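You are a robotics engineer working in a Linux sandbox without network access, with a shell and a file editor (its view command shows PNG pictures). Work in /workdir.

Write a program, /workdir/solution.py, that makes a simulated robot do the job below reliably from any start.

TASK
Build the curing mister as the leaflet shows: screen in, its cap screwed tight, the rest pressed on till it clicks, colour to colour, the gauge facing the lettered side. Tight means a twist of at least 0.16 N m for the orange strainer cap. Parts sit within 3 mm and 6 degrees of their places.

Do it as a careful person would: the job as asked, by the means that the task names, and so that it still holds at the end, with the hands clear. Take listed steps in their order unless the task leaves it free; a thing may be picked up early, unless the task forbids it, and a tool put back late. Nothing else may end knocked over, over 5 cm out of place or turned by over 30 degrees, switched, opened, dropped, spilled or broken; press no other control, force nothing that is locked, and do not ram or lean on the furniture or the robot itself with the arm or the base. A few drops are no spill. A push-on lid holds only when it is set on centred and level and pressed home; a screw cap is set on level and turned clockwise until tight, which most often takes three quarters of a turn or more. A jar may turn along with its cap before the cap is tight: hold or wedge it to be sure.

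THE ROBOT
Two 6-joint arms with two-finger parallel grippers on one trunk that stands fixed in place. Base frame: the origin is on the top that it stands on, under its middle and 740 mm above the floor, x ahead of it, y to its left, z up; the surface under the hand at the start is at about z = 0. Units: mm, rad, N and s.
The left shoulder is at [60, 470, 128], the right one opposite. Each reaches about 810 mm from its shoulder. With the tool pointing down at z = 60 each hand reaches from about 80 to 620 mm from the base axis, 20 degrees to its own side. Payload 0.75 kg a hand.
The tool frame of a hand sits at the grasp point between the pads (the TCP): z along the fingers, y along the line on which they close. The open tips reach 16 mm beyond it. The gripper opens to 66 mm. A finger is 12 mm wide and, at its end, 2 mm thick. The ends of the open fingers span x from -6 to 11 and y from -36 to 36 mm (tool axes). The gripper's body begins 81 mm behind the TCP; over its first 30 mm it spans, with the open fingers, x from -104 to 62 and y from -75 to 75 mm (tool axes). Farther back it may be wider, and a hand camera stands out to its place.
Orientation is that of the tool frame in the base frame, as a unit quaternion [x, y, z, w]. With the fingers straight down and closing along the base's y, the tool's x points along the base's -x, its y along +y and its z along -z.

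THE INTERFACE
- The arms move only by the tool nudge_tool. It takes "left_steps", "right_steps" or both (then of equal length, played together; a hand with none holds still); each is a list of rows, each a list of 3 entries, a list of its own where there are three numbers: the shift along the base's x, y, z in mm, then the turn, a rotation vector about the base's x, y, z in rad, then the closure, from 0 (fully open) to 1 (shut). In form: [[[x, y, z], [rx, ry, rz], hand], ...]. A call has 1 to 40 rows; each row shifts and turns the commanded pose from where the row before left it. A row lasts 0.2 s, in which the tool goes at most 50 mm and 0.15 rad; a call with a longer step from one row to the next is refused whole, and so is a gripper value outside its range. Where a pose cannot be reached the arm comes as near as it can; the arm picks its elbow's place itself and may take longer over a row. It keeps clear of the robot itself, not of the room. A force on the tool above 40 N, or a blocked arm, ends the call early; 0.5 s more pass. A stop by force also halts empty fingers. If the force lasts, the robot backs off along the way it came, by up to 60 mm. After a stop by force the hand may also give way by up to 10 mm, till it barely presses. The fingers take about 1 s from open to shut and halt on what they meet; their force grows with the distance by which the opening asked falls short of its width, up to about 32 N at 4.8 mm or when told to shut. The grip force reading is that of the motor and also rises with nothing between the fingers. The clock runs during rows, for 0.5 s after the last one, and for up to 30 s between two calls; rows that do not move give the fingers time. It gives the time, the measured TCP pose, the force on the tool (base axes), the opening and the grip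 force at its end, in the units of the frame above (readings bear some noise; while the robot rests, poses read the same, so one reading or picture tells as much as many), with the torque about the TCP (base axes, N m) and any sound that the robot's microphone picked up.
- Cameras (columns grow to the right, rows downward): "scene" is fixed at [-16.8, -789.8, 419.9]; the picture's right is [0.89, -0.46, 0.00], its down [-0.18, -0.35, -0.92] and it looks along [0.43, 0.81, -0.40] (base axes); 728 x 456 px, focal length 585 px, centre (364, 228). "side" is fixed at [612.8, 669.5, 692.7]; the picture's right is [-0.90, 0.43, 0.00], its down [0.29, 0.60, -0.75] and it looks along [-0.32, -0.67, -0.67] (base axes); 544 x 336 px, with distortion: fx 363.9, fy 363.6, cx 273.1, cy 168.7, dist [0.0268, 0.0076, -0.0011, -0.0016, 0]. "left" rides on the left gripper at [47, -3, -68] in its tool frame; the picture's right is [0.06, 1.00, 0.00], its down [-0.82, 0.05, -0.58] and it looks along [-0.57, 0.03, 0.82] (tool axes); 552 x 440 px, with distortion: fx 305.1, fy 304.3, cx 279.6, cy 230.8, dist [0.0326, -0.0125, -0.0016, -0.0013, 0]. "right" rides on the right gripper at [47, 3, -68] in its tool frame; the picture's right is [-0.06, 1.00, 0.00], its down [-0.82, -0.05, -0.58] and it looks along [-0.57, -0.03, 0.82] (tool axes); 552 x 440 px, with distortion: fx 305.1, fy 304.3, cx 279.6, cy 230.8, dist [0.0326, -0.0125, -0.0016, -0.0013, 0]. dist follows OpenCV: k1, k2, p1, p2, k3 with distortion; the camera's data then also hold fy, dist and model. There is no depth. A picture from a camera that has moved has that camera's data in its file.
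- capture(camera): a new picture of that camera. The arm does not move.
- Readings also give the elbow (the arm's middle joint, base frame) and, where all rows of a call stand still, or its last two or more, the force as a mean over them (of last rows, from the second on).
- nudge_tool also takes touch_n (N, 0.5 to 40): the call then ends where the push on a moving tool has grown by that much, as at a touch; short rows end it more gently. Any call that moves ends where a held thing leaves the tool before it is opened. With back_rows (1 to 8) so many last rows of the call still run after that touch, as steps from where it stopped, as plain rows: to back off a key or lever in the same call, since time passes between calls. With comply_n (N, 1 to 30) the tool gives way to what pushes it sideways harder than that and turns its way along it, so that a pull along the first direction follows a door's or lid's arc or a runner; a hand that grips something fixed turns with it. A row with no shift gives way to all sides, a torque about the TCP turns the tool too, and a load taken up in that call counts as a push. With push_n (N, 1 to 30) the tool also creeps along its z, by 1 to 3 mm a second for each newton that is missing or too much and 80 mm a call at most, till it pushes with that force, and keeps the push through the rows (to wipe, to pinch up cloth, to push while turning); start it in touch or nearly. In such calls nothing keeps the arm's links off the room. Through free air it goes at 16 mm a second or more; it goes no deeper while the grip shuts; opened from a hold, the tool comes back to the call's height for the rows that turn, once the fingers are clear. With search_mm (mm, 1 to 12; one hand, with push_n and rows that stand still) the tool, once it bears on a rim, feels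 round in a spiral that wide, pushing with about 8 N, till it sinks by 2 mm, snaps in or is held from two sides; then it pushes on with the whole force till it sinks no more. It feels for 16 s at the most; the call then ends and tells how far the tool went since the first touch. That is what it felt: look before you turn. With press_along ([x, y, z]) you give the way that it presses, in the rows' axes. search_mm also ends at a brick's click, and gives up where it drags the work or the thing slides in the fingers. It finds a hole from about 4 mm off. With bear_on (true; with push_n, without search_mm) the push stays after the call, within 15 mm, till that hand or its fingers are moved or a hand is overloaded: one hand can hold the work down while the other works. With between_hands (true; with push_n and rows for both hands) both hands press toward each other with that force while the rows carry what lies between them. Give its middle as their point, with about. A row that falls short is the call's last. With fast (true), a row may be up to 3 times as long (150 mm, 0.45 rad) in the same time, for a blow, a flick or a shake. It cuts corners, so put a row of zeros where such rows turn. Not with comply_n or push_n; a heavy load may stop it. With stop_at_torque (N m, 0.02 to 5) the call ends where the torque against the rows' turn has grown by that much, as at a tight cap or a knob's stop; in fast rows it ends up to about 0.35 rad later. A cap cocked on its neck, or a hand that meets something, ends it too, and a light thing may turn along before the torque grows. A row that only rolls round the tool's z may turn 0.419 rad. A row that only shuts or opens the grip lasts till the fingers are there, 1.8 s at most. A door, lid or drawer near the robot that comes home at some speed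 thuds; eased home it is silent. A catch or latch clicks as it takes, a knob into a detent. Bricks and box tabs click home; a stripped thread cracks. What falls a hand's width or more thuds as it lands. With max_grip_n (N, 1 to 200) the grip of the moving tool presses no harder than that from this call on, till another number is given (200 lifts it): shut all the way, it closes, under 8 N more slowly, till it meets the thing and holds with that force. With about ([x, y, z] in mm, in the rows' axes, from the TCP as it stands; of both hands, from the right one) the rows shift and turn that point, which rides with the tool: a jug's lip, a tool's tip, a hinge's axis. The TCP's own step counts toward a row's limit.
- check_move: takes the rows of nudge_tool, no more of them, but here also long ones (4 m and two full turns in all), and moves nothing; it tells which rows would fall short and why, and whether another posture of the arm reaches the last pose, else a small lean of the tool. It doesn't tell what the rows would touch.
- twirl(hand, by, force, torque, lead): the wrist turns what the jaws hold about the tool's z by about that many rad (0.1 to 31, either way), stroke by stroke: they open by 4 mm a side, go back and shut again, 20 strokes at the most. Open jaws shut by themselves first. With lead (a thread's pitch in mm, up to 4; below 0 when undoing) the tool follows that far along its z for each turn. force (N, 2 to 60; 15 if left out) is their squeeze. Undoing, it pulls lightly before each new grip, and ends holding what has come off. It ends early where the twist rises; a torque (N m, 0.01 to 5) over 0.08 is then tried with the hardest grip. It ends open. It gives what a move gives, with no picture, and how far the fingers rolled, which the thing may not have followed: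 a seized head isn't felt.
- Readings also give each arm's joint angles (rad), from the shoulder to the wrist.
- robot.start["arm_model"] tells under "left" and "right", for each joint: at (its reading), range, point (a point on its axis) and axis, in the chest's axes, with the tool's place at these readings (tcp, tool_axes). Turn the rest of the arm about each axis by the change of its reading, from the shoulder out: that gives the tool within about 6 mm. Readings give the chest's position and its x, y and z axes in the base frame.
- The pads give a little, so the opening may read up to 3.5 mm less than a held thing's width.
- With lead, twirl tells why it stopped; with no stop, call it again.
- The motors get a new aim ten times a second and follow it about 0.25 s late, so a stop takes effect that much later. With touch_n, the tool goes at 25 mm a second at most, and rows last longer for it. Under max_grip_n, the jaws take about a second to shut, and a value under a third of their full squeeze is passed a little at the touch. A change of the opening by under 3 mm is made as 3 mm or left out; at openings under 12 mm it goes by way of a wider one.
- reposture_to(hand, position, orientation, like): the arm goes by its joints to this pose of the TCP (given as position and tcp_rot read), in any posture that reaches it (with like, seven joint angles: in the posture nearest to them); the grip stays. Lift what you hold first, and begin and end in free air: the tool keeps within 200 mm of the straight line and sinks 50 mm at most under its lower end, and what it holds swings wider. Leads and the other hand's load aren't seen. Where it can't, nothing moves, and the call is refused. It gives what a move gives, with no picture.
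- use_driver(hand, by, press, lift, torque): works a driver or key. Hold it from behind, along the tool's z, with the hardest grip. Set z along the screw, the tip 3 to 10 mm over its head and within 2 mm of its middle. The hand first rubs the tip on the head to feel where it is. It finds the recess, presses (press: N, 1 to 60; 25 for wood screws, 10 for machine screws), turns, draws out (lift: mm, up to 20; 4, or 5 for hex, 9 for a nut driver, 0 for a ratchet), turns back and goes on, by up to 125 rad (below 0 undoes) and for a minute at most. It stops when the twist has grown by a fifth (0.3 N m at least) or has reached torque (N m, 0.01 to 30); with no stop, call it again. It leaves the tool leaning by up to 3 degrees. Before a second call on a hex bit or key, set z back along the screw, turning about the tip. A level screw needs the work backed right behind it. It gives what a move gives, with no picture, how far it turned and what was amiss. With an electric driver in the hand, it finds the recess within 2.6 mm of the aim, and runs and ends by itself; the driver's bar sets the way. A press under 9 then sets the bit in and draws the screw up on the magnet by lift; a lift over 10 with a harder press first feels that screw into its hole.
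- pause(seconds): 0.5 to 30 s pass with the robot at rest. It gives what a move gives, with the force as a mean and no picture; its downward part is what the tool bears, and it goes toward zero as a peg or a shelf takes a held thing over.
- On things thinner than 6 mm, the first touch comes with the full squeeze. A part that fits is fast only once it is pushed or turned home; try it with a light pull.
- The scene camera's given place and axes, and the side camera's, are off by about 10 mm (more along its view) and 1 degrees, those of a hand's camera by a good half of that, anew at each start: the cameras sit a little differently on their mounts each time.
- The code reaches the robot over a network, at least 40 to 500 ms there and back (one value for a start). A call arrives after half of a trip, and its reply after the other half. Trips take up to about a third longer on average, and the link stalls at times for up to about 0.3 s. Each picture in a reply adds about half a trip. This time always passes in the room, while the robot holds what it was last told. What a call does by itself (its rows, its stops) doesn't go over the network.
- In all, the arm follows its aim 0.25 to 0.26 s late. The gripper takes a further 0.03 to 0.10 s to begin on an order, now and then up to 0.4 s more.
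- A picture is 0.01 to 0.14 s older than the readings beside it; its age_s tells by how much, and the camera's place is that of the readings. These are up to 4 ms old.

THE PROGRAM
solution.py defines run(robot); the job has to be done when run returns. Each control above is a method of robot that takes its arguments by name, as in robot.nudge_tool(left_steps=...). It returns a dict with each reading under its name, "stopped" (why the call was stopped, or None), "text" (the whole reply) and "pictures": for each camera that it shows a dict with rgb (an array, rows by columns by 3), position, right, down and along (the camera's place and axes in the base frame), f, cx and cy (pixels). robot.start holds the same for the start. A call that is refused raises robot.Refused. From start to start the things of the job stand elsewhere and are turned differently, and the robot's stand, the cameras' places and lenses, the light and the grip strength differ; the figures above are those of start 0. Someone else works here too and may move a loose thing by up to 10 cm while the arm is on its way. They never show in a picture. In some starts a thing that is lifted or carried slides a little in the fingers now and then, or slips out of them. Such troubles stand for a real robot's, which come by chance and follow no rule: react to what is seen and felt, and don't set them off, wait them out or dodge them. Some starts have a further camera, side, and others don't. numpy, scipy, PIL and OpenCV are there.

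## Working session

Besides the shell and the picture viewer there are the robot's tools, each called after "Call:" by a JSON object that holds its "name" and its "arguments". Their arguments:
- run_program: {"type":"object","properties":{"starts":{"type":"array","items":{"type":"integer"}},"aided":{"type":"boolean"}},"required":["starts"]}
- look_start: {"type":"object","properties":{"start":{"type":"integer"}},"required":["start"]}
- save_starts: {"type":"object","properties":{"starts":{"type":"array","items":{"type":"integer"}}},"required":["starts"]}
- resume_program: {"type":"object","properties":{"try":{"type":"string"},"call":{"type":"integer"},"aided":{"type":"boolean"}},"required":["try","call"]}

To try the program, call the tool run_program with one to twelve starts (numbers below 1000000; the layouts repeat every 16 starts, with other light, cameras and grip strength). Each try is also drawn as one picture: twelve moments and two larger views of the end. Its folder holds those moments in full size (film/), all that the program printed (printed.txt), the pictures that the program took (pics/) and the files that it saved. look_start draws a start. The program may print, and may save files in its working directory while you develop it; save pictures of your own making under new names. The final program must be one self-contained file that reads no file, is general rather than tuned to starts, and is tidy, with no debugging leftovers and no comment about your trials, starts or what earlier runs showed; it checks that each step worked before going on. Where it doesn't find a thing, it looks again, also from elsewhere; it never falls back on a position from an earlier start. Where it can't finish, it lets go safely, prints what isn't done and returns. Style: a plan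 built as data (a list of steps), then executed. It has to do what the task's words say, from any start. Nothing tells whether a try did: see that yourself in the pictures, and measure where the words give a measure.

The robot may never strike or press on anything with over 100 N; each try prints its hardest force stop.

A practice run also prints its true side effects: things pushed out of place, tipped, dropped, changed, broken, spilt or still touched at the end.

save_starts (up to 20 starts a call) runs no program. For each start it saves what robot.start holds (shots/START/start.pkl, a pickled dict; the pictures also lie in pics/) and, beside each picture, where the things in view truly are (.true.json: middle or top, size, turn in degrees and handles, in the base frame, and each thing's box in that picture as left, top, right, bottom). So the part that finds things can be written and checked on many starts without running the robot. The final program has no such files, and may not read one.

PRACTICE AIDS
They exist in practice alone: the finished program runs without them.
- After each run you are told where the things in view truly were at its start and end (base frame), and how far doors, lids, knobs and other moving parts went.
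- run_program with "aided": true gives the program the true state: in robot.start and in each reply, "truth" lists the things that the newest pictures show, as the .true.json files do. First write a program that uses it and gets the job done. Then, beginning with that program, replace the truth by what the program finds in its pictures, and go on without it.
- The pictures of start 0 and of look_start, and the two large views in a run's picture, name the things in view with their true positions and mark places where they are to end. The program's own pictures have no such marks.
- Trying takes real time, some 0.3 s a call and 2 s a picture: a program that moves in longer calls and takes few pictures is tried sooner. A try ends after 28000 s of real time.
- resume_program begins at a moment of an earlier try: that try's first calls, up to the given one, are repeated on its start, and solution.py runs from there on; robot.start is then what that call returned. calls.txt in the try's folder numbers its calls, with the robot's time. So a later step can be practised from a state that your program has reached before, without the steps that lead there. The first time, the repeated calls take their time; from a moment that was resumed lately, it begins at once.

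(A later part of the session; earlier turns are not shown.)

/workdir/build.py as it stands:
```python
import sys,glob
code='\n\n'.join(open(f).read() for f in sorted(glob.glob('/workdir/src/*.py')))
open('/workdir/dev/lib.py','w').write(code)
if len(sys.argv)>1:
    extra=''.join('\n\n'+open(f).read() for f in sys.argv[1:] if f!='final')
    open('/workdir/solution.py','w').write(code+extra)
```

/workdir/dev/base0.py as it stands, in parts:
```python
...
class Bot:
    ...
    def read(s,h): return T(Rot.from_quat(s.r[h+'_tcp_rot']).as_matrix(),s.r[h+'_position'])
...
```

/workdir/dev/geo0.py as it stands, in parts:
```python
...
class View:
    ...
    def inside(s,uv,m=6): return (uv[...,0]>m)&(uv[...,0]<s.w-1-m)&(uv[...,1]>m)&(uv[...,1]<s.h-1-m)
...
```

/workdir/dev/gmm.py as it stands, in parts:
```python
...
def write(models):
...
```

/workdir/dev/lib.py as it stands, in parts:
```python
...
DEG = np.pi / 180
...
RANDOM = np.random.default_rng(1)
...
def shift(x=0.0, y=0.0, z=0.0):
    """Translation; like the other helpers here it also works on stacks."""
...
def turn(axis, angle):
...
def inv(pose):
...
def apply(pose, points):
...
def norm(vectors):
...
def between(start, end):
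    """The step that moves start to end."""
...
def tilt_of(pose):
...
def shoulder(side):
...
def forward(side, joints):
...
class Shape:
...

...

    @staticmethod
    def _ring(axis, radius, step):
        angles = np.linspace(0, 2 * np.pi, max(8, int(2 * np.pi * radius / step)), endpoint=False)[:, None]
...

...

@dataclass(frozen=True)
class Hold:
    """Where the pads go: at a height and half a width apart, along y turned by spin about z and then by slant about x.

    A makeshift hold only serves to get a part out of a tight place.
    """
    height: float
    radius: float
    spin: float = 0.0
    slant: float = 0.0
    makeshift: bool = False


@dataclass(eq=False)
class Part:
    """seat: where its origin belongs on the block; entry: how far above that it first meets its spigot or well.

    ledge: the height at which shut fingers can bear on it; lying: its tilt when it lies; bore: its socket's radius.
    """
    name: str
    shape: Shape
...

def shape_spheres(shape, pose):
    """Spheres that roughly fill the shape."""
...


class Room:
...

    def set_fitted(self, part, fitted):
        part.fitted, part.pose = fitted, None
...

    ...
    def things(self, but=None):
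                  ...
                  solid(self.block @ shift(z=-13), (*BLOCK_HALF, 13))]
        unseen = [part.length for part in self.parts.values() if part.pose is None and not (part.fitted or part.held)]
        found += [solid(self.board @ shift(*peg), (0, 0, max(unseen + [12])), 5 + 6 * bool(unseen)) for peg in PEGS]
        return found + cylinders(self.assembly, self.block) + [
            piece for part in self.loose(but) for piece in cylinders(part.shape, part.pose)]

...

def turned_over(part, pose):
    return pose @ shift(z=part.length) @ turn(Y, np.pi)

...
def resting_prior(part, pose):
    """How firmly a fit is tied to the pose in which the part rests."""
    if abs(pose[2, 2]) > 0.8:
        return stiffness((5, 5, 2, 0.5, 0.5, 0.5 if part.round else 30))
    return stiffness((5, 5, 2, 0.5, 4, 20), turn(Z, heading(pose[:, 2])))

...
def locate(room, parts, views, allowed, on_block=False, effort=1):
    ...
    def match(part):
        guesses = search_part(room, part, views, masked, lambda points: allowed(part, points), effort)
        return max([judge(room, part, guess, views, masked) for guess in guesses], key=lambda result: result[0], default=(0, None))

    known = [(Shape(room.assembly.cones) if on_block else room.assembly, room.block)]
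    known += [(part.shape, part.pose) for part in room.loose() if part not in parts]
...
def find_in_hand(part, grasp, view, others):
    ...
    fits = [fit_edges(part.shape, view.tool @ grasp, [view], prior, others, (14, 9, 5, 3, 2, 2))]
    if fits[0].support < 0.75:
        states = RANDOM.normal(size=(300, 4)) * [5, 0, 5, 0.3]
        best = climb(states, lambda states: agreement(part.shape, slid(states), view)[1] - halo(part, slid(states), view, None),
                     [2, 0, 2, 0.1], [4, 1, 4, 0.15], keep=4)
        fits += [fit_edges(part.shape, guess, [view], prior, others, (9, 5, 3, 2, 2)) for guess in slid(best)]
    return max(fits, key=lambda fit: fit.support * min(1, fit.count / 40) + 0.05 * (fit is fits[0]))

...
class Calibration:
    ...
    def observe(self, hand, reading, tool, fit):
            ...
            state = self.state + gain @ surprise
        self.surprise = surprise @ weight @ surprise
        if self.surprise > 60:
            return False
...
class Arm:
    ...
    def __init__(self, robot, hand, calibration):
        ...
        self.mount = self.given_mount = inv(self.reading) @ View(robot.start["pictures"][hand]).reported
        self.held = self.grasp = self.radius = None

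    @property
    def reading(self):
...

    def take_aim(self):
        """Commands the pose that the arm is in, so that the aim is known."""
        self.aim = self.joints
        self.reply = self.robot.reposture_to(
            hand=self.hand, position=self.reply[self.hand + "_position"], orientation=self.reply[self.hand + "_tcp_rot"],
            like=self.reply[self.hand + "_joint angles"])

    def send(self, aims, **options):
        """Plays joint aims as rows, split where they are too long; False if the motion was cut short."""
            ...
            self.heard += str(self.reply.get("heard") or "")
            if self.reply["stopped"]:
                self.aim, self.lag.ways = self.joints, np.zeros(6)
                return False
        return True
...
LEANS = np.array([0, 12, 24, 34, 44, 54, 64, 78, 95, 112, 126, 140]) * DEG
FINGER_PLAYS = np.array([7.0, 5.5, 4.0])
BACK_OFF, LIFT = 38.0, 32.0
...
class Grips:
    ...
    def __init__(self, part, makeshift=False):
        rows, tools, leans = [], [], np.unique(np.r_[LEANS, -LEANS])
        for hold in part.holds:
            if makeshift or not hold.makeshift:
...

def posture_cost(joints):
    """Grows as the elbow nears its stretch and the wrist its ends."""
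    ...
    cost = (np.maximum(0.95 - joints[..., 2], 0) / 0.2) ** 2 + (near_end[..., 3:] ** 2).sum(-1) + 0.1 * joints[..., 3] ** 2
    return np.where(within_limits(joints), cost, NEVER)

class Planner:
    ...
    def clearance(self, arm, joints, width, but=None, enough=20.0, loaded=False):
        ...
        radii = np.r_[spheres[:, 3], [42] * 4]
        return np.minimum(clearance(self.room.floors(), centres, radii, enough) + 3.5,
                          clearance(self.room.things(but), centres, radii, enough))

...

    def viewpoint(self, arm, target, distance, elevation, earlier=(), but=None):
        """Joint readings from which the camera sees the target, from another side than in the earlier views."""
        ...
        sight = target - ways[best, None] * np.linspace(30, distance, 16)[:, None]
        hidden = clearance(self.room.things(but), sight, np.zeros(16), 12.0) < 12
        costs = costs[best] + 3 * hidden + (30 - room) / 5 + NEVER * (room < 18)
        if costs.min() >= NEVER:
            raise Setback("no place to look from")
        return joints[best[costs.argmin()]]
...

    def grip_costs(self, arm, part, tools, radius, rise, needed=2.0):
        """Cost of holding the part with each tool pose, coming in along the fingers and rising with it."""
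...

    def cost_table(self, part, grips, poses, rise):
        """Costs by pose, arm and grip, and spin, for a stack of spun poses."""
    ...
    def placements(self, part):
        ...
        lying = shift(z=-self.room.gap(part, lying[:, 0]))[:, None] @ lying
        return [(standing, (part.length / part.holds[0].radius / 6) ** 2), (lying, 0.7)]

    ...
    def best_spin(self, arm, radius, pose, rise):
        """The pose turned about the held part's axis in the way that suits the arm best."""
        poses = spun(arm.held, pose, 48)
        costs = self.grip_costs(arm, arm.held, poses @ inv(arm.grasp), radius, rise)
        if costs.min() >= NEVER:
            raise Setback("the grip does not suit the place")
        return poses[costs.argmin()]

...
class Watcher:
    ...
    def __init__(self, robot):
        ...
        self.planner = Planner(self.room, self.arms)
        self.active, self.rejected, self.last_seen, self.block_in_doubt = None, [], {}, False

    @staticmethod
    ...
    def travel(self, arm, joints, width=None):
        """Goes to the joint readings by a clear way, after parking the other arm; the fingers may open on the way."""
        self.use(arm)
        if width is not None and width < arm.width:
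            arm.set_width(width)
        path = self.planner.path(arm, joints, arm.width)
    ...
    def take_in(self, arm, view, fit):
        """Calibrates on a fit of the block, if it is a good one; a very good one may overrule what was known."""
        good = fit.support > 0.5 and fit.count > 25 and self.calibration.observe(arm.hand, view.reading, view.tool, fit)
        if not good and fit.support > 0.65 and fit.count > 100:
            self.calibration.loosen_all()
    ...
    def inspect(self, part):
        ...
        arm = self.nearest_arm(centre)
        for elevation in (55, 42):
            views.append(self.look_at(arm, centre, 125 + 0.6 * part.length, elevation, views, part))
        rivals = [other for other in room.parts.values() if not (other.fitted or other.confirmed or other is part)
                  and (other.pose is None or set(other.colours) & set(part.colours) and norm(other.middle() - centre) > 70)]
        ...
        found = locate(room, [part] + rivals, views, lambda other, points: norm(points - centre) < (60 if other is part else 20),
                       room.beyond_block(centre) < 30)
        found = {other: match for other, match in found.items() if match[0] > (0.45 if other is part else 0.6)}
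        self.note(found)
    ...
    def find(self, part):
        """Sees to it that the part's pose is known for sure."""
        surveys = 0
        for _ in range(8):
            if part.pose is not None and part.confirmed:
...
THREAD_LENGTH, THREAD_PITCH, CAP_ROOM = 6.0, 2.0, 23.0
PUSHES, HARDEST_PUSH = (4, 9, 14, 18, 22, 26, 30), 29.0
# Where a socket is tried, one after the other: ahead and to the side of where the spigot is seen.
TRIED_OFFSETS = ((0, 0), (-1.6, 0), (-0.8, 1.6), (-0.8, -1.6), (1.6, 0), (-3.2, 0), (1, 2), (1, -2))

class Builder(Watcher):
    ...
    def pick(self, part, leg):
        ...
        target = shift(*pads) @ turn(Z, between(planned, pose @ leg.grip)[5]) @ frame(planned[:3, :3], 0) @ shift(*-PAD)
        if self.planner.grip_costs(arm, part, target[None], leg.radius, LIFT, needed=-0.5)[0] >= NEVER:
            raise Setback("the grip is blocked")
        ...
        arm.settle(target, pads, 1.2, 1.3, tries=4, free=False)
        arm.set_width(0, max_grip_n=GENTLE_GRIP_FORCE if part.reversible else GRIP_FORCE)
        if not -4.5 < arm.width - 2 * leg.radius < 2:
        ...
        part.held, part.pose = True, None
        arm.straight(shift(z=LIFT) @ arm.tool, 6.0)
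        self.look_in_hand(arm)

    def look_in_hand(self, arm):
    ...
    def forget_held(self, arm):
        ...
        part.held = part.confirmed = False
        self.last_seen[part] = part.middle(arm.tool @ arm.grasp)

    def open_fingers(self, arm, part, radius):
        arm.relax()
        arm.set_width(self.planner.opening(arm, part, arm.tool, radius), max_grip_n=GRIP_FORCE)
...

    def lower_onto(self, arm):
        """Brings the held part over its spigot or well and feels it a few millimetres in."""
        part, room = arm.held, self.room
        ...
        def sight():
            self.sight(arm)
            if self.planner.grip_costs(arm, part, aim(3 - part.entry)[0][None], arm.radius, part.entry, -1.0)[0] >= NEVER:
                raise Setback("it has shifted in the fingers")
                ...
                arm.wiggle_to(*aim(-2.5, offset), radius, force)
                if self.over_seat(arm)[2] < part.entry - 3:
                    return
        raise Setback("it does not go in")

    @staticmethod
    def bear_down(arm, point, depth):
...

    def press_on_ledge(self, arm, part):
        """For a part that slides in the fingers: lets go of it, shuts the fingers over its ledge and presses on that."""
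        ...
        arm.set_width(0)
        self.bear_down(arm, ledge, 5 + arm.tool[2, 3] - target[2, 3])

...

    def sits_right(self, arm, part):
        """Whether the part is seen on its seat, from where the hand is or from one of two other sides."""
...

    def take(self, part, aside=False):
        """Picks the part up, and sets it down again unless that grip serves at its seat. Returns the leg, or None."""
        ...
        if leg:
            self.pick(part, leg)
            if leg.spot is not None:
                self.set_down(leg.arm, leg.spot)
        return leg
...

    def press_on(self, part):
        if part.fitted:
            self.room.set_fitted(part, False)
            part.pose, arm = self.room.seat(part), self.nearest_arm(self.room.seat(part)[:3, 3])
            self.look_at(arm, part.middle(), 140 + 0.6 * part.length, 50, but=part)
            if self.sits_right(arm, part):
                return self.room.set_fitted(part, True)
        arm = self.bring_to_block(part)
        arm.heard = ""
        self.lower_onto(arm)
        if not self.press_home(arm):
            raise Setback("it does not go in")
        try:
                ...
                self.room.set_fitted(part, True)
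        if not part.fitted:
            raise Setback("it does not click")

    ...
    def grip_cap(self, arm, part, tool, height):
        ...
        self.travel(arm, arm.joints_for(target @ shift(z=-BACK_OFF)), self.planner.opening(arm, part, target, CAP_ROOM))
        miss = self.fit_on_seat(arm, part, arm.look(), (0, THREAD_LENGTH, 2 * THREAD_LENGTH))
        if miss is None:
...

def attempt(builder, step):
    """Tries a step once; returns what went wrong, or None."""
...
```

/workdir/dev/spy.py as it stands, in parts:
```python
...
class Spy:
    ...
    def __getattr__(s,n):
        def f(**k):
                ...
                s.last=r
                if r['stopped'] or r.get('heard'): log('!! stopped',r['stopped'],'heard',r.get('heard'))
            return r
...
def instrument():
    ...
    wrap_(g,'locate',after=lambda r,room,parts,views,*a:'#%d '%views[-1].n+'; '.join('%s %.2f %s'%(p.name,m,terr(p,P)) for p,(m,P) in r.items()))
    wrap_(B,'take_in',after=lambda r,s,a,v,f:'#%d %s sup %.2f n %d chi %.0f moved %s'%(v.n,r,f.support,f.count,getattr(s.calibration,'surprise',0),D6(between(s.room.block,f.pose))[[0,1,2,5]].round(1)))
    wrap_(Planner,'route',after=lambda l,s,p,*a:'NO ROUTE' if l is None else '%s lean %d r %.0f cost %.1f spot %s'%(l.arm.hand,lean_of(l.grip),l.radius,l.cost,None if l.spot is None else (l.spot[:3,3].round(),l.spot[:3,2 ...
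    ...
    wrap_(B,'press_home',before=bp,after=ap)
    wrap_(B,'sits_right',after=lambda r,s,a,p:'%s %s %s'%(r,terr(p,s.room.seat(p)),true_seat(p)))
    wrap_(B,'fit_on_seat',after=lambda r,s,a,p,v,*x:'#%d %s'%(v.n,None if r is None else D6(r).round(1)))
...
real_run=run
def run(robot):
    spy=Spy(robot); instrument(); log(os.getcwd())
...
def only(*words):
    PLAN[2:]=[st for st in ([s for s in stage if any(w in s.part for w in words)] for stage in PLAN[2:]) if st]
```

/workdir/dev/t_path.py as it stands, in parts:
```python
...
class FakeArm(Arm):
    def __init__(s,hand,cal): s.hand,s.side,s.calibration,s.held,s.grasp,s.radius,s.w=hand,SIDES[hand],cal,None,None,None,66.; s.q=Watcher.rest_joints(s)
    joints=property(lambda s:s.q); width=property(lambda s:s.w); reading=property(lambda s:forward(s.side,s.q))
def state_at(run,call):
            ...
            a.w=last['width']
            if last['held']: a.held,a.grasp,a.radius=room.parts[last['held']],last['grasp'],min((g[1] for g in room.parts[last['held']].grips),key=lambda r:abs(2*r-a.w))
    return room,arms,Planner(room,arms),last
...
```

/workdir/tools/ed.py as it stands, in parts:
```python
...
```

```bash
cd /workdir; cp -r src /tmp/src_019; cat > /tmp/e.py <<'E'
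import sys; sys.path.insert(0,'tools')
from ed import *
# ---- arm
swap('50','    def take_aim(self):','    def send(','''    def take_aim(self):
        """Commands the aim outright, since the steps sent so far need not add up to it."""
        pose = forward(self.side, self.aim)
        with suppress(self.robot.Refused):
            self.reply = self.robot.reposture_to(hand=self.hand, position=pose[:3, 3].tolist(), like=np.insert(self.aim, 2, 0).tolist(),
                                                 orientation=Rotation.from_matrix(pose[:3, :3]).as_quat().tolist())

''')
sub('50','''            if self.reply["stopped"]:
                self.aim, self.lag.ways = self.joints, np.zeros(6)
''','''            if self.reply["stopped"] or "out of reach" in self.reply["text"]:
                self.aim, self.lag.ways = self.joints + self.lag.expected(self.joints, 0), np.zeros(6)
''')
sub('50','''        self.held = self.grasp = self.radius = None
''','''        self.held = self.grasp = self.radius = None
        self.failed_postures = []
''')
# ---- calibration
sub('45','''        self.surprise = surprise @ weight @ surprise
        if self.surprise > 60:''','''        if surprise @ weight @ surprise > 60:''')
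sub('dev/spy.py',"chi %.0f moved %s'%(v.n,r,f.support,f.count,getattr(s.calibration,'surprise',0),","moved %s'%(v.n,r,f.support,f.count,")
# ---- room
sub('38','''        unseen = [part.length for part in self.parts.values() if part.pose is None and not (part.fitted or part.held)]
''','''        unseen = [part.length for part in self.parts.values()
                  if part.pose is None and part.length > 70 and not (part.fitted or part.held)]
''')
sub('38','''def shape_spheres(''','''def foot_room(side, joints):
    """About how far the hand is from the zone around the arm's foot that the robot keeps it out of."""
    foot, spheres = shift(*shoulder(side)[:2]), np.array([(0, 0, -29, 49), (0, 0, -90, 70), (-100, 0, -115, 20)], float)
    return clearance([solid(foot, (0, 0, 45), 100), solid(foot, (0, 0, 134), 24)],
                     apply(forward(side, joints), spheres[:, :3]), spheres[:, 3], 100.0)


def shape_spheres(''')
sub('38','''    def set_fitted(self''','''    def on_spigot(self, part, pose):
        """Whether the part, at this pose, only needs pressing down."""
        miss = between(self.seat(part), pose)
        askew = tilt_of(pose) if part.round else norm(miss[3:])
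        return part.ledge > 0 and norm(miss[:2]) < 3 and miss[2] < part.entry - 2 and askew < 6 * DEG

    def set_fitted(self''')
# ---- planning
sub('60','''        return np.minimum(clearance(self.room.floors(), centres, radii, enough) + 3.5,
                          clearance(self.room.things(but), centres, radii, enough))''','''        return np.min([clearance(self.room.floors(), centres, radii, enough) + 3.5,
                       clearance(self.room.things(but), centres, radii, enough), 0.6 * foot_room(arm.side, joints)], axis=0)''')
sub('60','''        rows, tools, leans = [], [], np.unique(np.r_[LEANS, -LEANS])
''','''        leans = np.r_[LEANS, LEANS_FROM_SOCKET] if part.stands_on_head or part.bore else LEANS
        rows, tools, leans = [], [], np.unique(np.r_[leans, -leans])
''')
sub('60','''FINGER_PLAYS =''','''LEANS_FROM_SOCKET = np.array([158, 178]) * DEG
FINGER_PLAYS =''')
sub('60','''def posture_cost(joints):''','''def posture_cost(joints, margin=0.0):''')
sub('60','''np.where(within_limits(joints), cost, NEVER)''','''np.where(within_limits(joints, margin), cost, NEVER)''')
sub('60','''        hidden = clearance(self.room.things(but), sight, np.zeros(16), 12.0) < 12
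''','''        hidden = self.hidden(sight, but)
''')
sub('60','''    def viewpoint(self''','''    def hidden(self, lines, but=None):
        """For lines of sight, each given as points, whether they graze something."""
        return clearance(self.room.things(but), lines, np.zeros(lines.shape[1]), 12.0) < 12

    def viewpoint(self''')
swap('60','    def grip_costs(','    def cost_table(','''    def grip_costs(self, arm, part, tools, radius, rise, lenient=False):
        """Cost of holding the part with each tool pose, coming in along the fingers and rising with it.

        lenient: for a grip that is already planned, the margins may be used up.
        """
        flat, costs = tools.reshape(-1, 4, 4), np.full(tools[..., 0, 0].size, NEVER)
        needed, margin = (-0.7, -0.06) if lenient else (2.0, 0.0)
        rows = np.nonzero((flat[:, 2, 2] < -0.35 - 2 * margin) & (abs(flat[:, 2, 1]) < 0.25))[0]
        costs[rows], least, opened = 0, np.full(len(costs), 15.0), 2 * (radius + FINGER_PLAYS[-1])
        for up, back, width in ((0, 0, opened), (0, BACK_OFF, opened), (rise, 0, 2 * radius)):
            joints = arm.joints_for(shift(z=up) @ flat[rows] @ shift(z=-back))
            failures = sum(6 * np.exp(-(norm(joints - failed) / 0.3) ** 2) for failed in arm.failed_postures)
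            costs[rows] = np.maximum(costs[rows], posture_cost(joints, margin) + failures)
            joints, rows = joints[costs[rows] < NEVER], rows[costs[rows] < NEVER]
            if len(rows):
                least[rows] = np.minimum(least[rows], self.clearance(arm, joints, width, part, 15.0))
                rows = rows[least[rows] > needed]
        costs += np.where(least > needed, (6 / np.maximum(least, 2)) ** 2, NEVER) + (flat[:, 2, 1] / 0.15) ** 2
        costs += 10 * np.maximum(2 - least, 0)
        return costs.reshape(tools.shape[:-2])

''')
sub('60','''        return [(standing, (part.length / part.holds[0].radius / 6) ** 2), (lying, 0.7)]''','''        stacks = [(standing, (part.length / part.holds[0].radius / 6) ** 2), (lying, 0.7)]
        return stacks + [(turned_over(part, standing), 1.0)] * bool(part.stands_on_head or part.bore)''')
swap('60','        poses = spun(arm.held, pose, 48)','        if costs.min() >= NEVER:\n            raise Setback("the grip does','''        poses = spun(arm.held, pose, 48)
        tools, over = poses @ inv(arm.grasp), np.array([0, 0, rise - LIFT + 7])
        sight = pose[:3, 3] + over + ((tools @ arm.mount)[:, None, :3, 3] - pose[:3, 3]) * np.linspace(0.35, 1, 8)[:, None]
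        costs = self.grip_costs(arm, arm.held, tools, radius, rise, lenient=True) + 3 * self.hidden(sight)
''')
sub('60','''in the way that suits the arm best."""''','''in the way that suits the arm, and its camera's view, best."""''')
# ---- search
sub('40','''def turned_over(''','''def search_seat(room, part, views, masked):
    """The poses that match the colours best for a part that is stuck on its seat, too high or askew."""
    def poses(states):
        x, y, z, pitch, roll, spin = states.T
        return room.seat(part) @ shift(x, y, z + part.entry / 2) @ turn(Y, pitch) @ turn(X, roll) @ turn(Z, spin)

    def score(states):
        total = sum(agreement(part.shape, poses(states), *pair)[1] - halo(part, poses(states), *pair) for pair in zip(views, masked))
        return total - 1e9 * (norm(states[:, :3] / [7, 7, 0.7 * part.entry]) > 1)

    spread = np.array([2, 2, part.entry / 3, 0.25, 0.25, 0 if part.round else 1])
    states = RANDOM.normal(size=(400, 6)) * spread
    upright = states[:7] * 0 + np.outer(np.linspace(-0.5, 0.5, 7), [0, 0, part.entry, 0, 0, 0])
    return [*poses(climb(states, score, spread / 3, [3, 3, 4, 0.15, 0.15, 0.3], keep=4, least=2)),
            poses(upright)[score(upright).argmax()]]


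def turned_over(''')
sub('40','''    if abs(pose[2, 2]) > 0.8:
        return stiffness((5, 5, 2, 0.5, 0.5, 0.5 if part.round else 30))
''','''    if abs(pose[2, 2]) > 0.75:
        sway = 0.5 if abs(pose[2, 2]) > 0.998 else 4
        return stiffness((5, 5, 2, sway, sway, 0.5 if part.round else 30))
''')
sub('40','''allowed(part, points), effort)
''','''allowed(part, points), effort)
        if on_block and allowed(part, part.middle(room.seat(part))[None])[0]:
            guesses += search_seat(room, part, views, masked)
''')
sub('40','''    if fits[0].support < 0.75:
        states = RANDOM.normal(size=(300, 4)) * [5, 0, 5, 0.3]
''','''    if fits[0].support < 0.7:
        states = RANDOM.normal(size=(400, 4)) * [5, 0, 5, 0.3]
        states[:100, :3] = 0
''')
sub('40','+ 0.05 * (fit is fits[0]))','+ 0.15 * (fit is fits[0]))')
# ---- watching
sub('70','''        self.use(arm)
        if width is not None and width < arm.width:''','''        self.use(arm)
        arm.take_aim()
        if width is not None and width < arm.width:''')
sub('70','''        self.active, self.rejected, self.last_seen, self.block_in_doubt = None, [], {}, False
''','''        self.active, self.block_in_doubt = None, False
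        self.rejected, self.last_seen, self.surveys_for = [], {}, []
''')
sub('70','fit.count > 25 and','fit.count > 14 and')
sub('70','''fit.support > 0.65 and fit.count > 100:''','''fit.support > 0.65 and fit.count > 100 and abs(fit.pose[2, 3] - BLOCK_TOP) < 12:''')
sub('70','''        for elevation in (55, 42):
            views.append(self.look_at(arm, centre, 125 + 0.6 * part.length, elevation, views, part))
''','''        for elevation in (55, 42, 70):
            if len(views) < 2:
                with suppress(Setback):
                    views.append(self.look_at(arm, centre, 125 + 0.6 * part.length, elevation, views, part))
''')
sub('70','''                       room.beyond_block(centre) < 30)
''','''                       room.beyond_block(centre) < 30) if views else {}
''')
swap('70','        surveys = 0\n',None,'''        surveys = self.surveys_for.count(part)
        for _ in range(8):
            if part.pose is not None and part.confirmed:
                return
            if part.pose is not None:
                self.inspect(part)
            elif part in self.last_seen:
                self.search_near(part, self.last_seen.pop(part))
            elif self.surveys_for.count(part) <= min(surveys, 3):
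                self.surveys_for.append(part)
                self.survey()
        if part.pose is None or not part.confirmed:
            raise Setback("it is not to be found")
''')
# ---- building
sub('80','LIFT, needed=-0.5)[0]','LIFT, lenient=True)[0]')
sub('80','arm.radius, part.entry, -1.0)[0]','arm.radius, part.entry, lenient=True)[0]')
sub('80','''        arm.set_width(0, max_grip_n=GENTLE''','''        if norm(apply(arm.tool, PAD) - pads) > 5:
            self.let_go(arm, part, leg.radius)
            raise Setback("the hand does not get there")
        arm.set_width(0, max_grip_n=GENTLE''')
sub('80','''        arm.straight(shift(z=LIFT) @ arm.tool, 6.0)
        self.look_in_hand(arm)
''','''        if leg.spot is not None or not self.room.on_spigot(part, pose):
            arm.straight(shift(z=LIFT) @ arm.tool, 6.0)
        self.look_in_hand(arm)
''')
sub('80','''        self.last_seen[part] = part.middle(arm.tool @ arm.grasp)
''','''        self.last_seen[part] = part.middle(arm.tool @ arm.grasp)
        if norm(self.last_seen[part] - part.middle(self.room.seat(part))) < 30:
            part.pose = self.room.seat(part)
''')
sub('80','''    def lower_onto(self, arm):
        """Brings the held part over its spigot or well and feels it a few millimetres in."""''','''    def lower_onto(self, arm, is_in=lambda arm: True):
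        """Brings the held part over its spigot or well and feels it a few millimetres in, till the given check agrees."""''')
sub('80','''                if self.over_seat(arm)[2] < part.entry - 3:
                    return
''','''                if self.over_seat(arm)[2] < part.entry - 3:
                    if is_in(arm):
                        return
                    break
''')
swap('80','    @staticmethod\n    def bear_down','    def press_on_ledge','''    def slides_in(self, arm):
        """Lowers the held part on into its well; whether it is then seen upright and well inside."""
        arm.straight(shift(z=-self.over_seat(arm)[2]) @ arm.tool, 2.0, free=False)
        self.sight(arm)
        return self.over_seat(arm)[2] < arm.held.entry / 2 and tilt_of(arm.tool @ arm.grasp) < 12 * DEG

    @staticmethod
    def bear_down(arm, point, depth, play):
        """Presses straight down on a point that is to sink by about the depth, harder and harder; True once it has clicked.

        Gives up where the point strays by more than the play, since then something slides.
        """
        sunk, in_tool = arm.joints_for(shift(z=-depth) @ arm.tool), apply(inv(arm.tool), point)
        for force in PUSHES:
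            went = apply(arm.tool, in_tool) - point
            if arm.clicked or max(norm(went[:2]), -went[2] - depth) > play:
                break
            if not arm.follow([sunk + arm.wind_up(point, force)], free=False) or arm.push > HARDEST_PUSH:
                break
        return arm.clicked

    def press_home(self, arm):
        """Presses the held part onto its spigot; False if it only slid in the fingers and is not on it."""
        part = arm.held
        if not self.bear_down(arm, (arm.tool @ arm.grasp)[:3, 3], self.over_seat(arm)[2], GRIP_PLAY):
            arm.relax()
            self.sight(arm)
            if self.over_seat(arm)[2] > part.entry - 2.5:
                return False
            self.press_on_ledge(arm, part)
        return True

''')
sub('80','5 + arm.tool[2, 3] - target[2, 3])','5 + arm.tool[2, 3] - target[2, 3], LEDGE_PLAY)')
sub('80','''PUSHES, HARDEST_PUSH = (4, 9, 14, 18, 22, 26, 30), 29.0
''','''PUSHES, HARDEST_PUSH = (4, 9, 14, 18, 22, 26, 30), 29.0
GRIP_PLAY, LEDGE_PLAY = 1.25, 6.0
''')
swap('80','    def sits_right(','    def take(','''    def sits_right(self, arm, part, heights=(0,)):
        """Whether the part is seen on its seat, from where the hand is or from one of two other sides."""
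        views = [arm.look()]
        while True:
            miss = self.fit_on_seat(arm, part, views[-1], heights)
            if miss is not None and norm(miss[:3] - [0, 0, np.clip(miss[2], 0, max(heights))]) < 3 and norm(miss[3:]) < 6 * DEG:
                return True
            if len(views) == 3:
                return False
            views.append(self.look_at(arm, part.middle(self.room.seat(part)), 140 + 0.6 * part.length, 40, views, part))

    def still_on(self, part, heights=(0,)):
        """Whether the part was put on in an earlier attempt and is there; if it is not, it counts as loose again."""
        if part.fitted:
            self.room.set_fitted(part, False)
            part.pose, part.confirmed, there = self.room.seat(part), False, True
            try:
                arm = self.nearest_arm(part.middle())
                self.look_at(arm, part.middle(), 140 + 0.6 * part.length, 50, but=part)
                there = self.sits_right(arm, part, heights)
            finally:
                if there:
                    self.room.set_fitted(part, True)
        return part.fitted

''')
sub('80','''        if leg:
            self.pick(part, leg)
''','''        if leg:
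            posture = leg.arm.joints_for(part.pose @ leg.spin @ leg.grip)
            leg.arm.failed_postures.append(posture)
            self.pick(part, leg)
            leg.arm.failed_postures.pop()
''')
swap('80','    def press_on(self, part):','        if not self.press_home(arm):','''    def press_on(self, part):
        if self.still_on(part):
            return
        arm = self.bring_to_block(part)
        arm.heard = ""
        if not self.room.on_spigot(part, arm.tool @ arm.grasp):
            self.lower_onto(arm)
''')
sub('80','''        self.lower_onto(arm)
        arm.straight(shift(z=-self.over_seat(arm)[2]) @ arm.tool, 2.0, free=False)
        if not self.release''','''        self.lower_onto(arm, self.slides_in)
        if not self.release''')
sub('80','''        if not part.fitted:
            arm = self.bring_to_block(part)''','''        if not self.still_on(part, CAP_HEIGHTS):
            arm = self.bring_to_block(part)''')
sub('80','arm.look(), (0, THREAD_LENGTH, 2 * THREAD_LENGTH))','arm.look(), CAP_HEIGHTS)')
sub('80','''PUSHES, HARDEST_PUSH =''','''CAP_HEIGHTS = (0, THREAD_LENGTH, 2 * THREAD_LENGTH)
PUSHES, HARDEST_PUSH =''')
# ---- plan
swap('90','@dataclass','def attempt','''@dataclass(frozen=True)
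class Step:
    action: str
    part: str = None
    after: str = None


ROUNDS = 4
RISERS = ("green", "yellow", "red")
PREPARATION = [Step("get_ready"), Step("survey")]
PLAN = [[Step("drop_in", "screen")],
        [Step("screw_on", "strainer cap", after="screen")],
        [Step("press_on", colour + " riser") for colour in RISERS],
        [Step("press_on", colour + " nozzle", after=colour + " riser") for colour in RISERS],
        [Step("press_on", "gauge")],
        [Step("press_on", colour + " knob") for colour in RISERS],
        [Step("press_on", "hose tail"), Step("press_on", "drain cap")]]


''')
swap('90','def run(robot):',None,'''def work_off(builder, steps):
    """Tries the steps in turn, those that fail a few times over; returns what went wrong with those that are left."""
    troubles = dict.fromkeys(steps)
    for _ in range(ROUNDS):
        troubles = {step: trouble for step in troubles if (trouble := attempt(builder, step))}
    return troubles


def run(robot):
    builder, troubles = Builder(robot), {}
    for step in PREPARATION:
        troubles = troubles or work_off(builder, [step])
    if troubles:
        troubles |= {step: "not begun" for stage in PLAN for step in stage}
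    else:
        left_over = [step for stage in PLAN for step in work_off(builder, stage)]
        troubles = work_off(builder, left_over)
    troubles |= work_off(builder, [Step("finish")])
    for step, trouble in troubles.items():
        print(f"not done: {step.part or step.action}: {trouble}")
''')
s=open('dev/spy.py').read().replace("PLAN[2:]=[st for st in ([s for s in stage if any(w in s.part for w in words)] for stage in PLAN[2:]) if st]","PLAN[:]=[st for st in ([s for s in stage if any(w in s.part for w in words)] for stage in PLAN) if st]")
s=s.replace("if r['stopped'] or r.get('heard'):","if 'out of reach' in r['text']: log('!! short',[l for l in r['text'].split('\\n') if 'out of reach' in l])\n                if r['stopped'] or r.get('heard'):")
s=s.replace("wrap_(B,'sits_right',after=lambda r,s,a,p:","wrap_(B,'slides_in',after=lambda r,s,a:'%s %s'%(r,s.over_seat(a))); wrap_(B,'still_on',after=lambda r,s,p,*a:r or None)\n    wrap_(B,'sits_right',after=lambda r,s,a,p,*x:")
open('dev/spy.py','w').write(s)
E
python3 /tmp/e.py && python3 build.py && sed -i 's/s.hand,s.side,s.calibration,s.held/s.failed_postures=[]; s.hand,s.side,s.calibration,s.held/; s/p.name\].grips),key/p.name].grips),key/' dev/t_path.py; python3 - <<'E'
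s=open('/workdir/dev/t_path.py').read().replace("min((g[1] for g in room.parts[last['held']].grips)","min((g.radius for g in room.parts[last['held']].holds)"); open('/workdir/dev/t_path.py','w').write(s)
E
grep -n "failed_postures" src/*
```

```text
src/50_arm.py:46:        self.failed_postures = []
src/60_planning.py:170:            failures = sum(6 * np.exp(-(norm(joints - failed) / 0.3) ** 2) for failed in arm.failed_postures)
src/80_building.py:228:            leg.arm.failed_postures.append(posture)
src/80_building.py:230:            leg.arm.failed_postures.pop()
```

```bash
cd /workdir; ls; wc -l src/*; python3 build.py dev/spy.py; cd /tmp && python3 -c "import sys; sys.path.insert(0,'/workdir'); import solution; print('ok')"
```

```text
build.py
dev
pics
runs
shots
solution.py
src
start0
tools
view
   137 src/10_geometry.py
   182 src/20_shapes.py
   120 src/25_parts.py
    34 src/30_colours.py
   228 src/35_vision.py
   155 src/38_room.py
   234 src/40_search.py
    72 src/45_calibration.py
   191 src/50_arm.py
   270 src/60_planning.py
   182 src/70_watching.py
   386 src/80_building.py
    56 src/90_plan.py
  2247 total
ok
```

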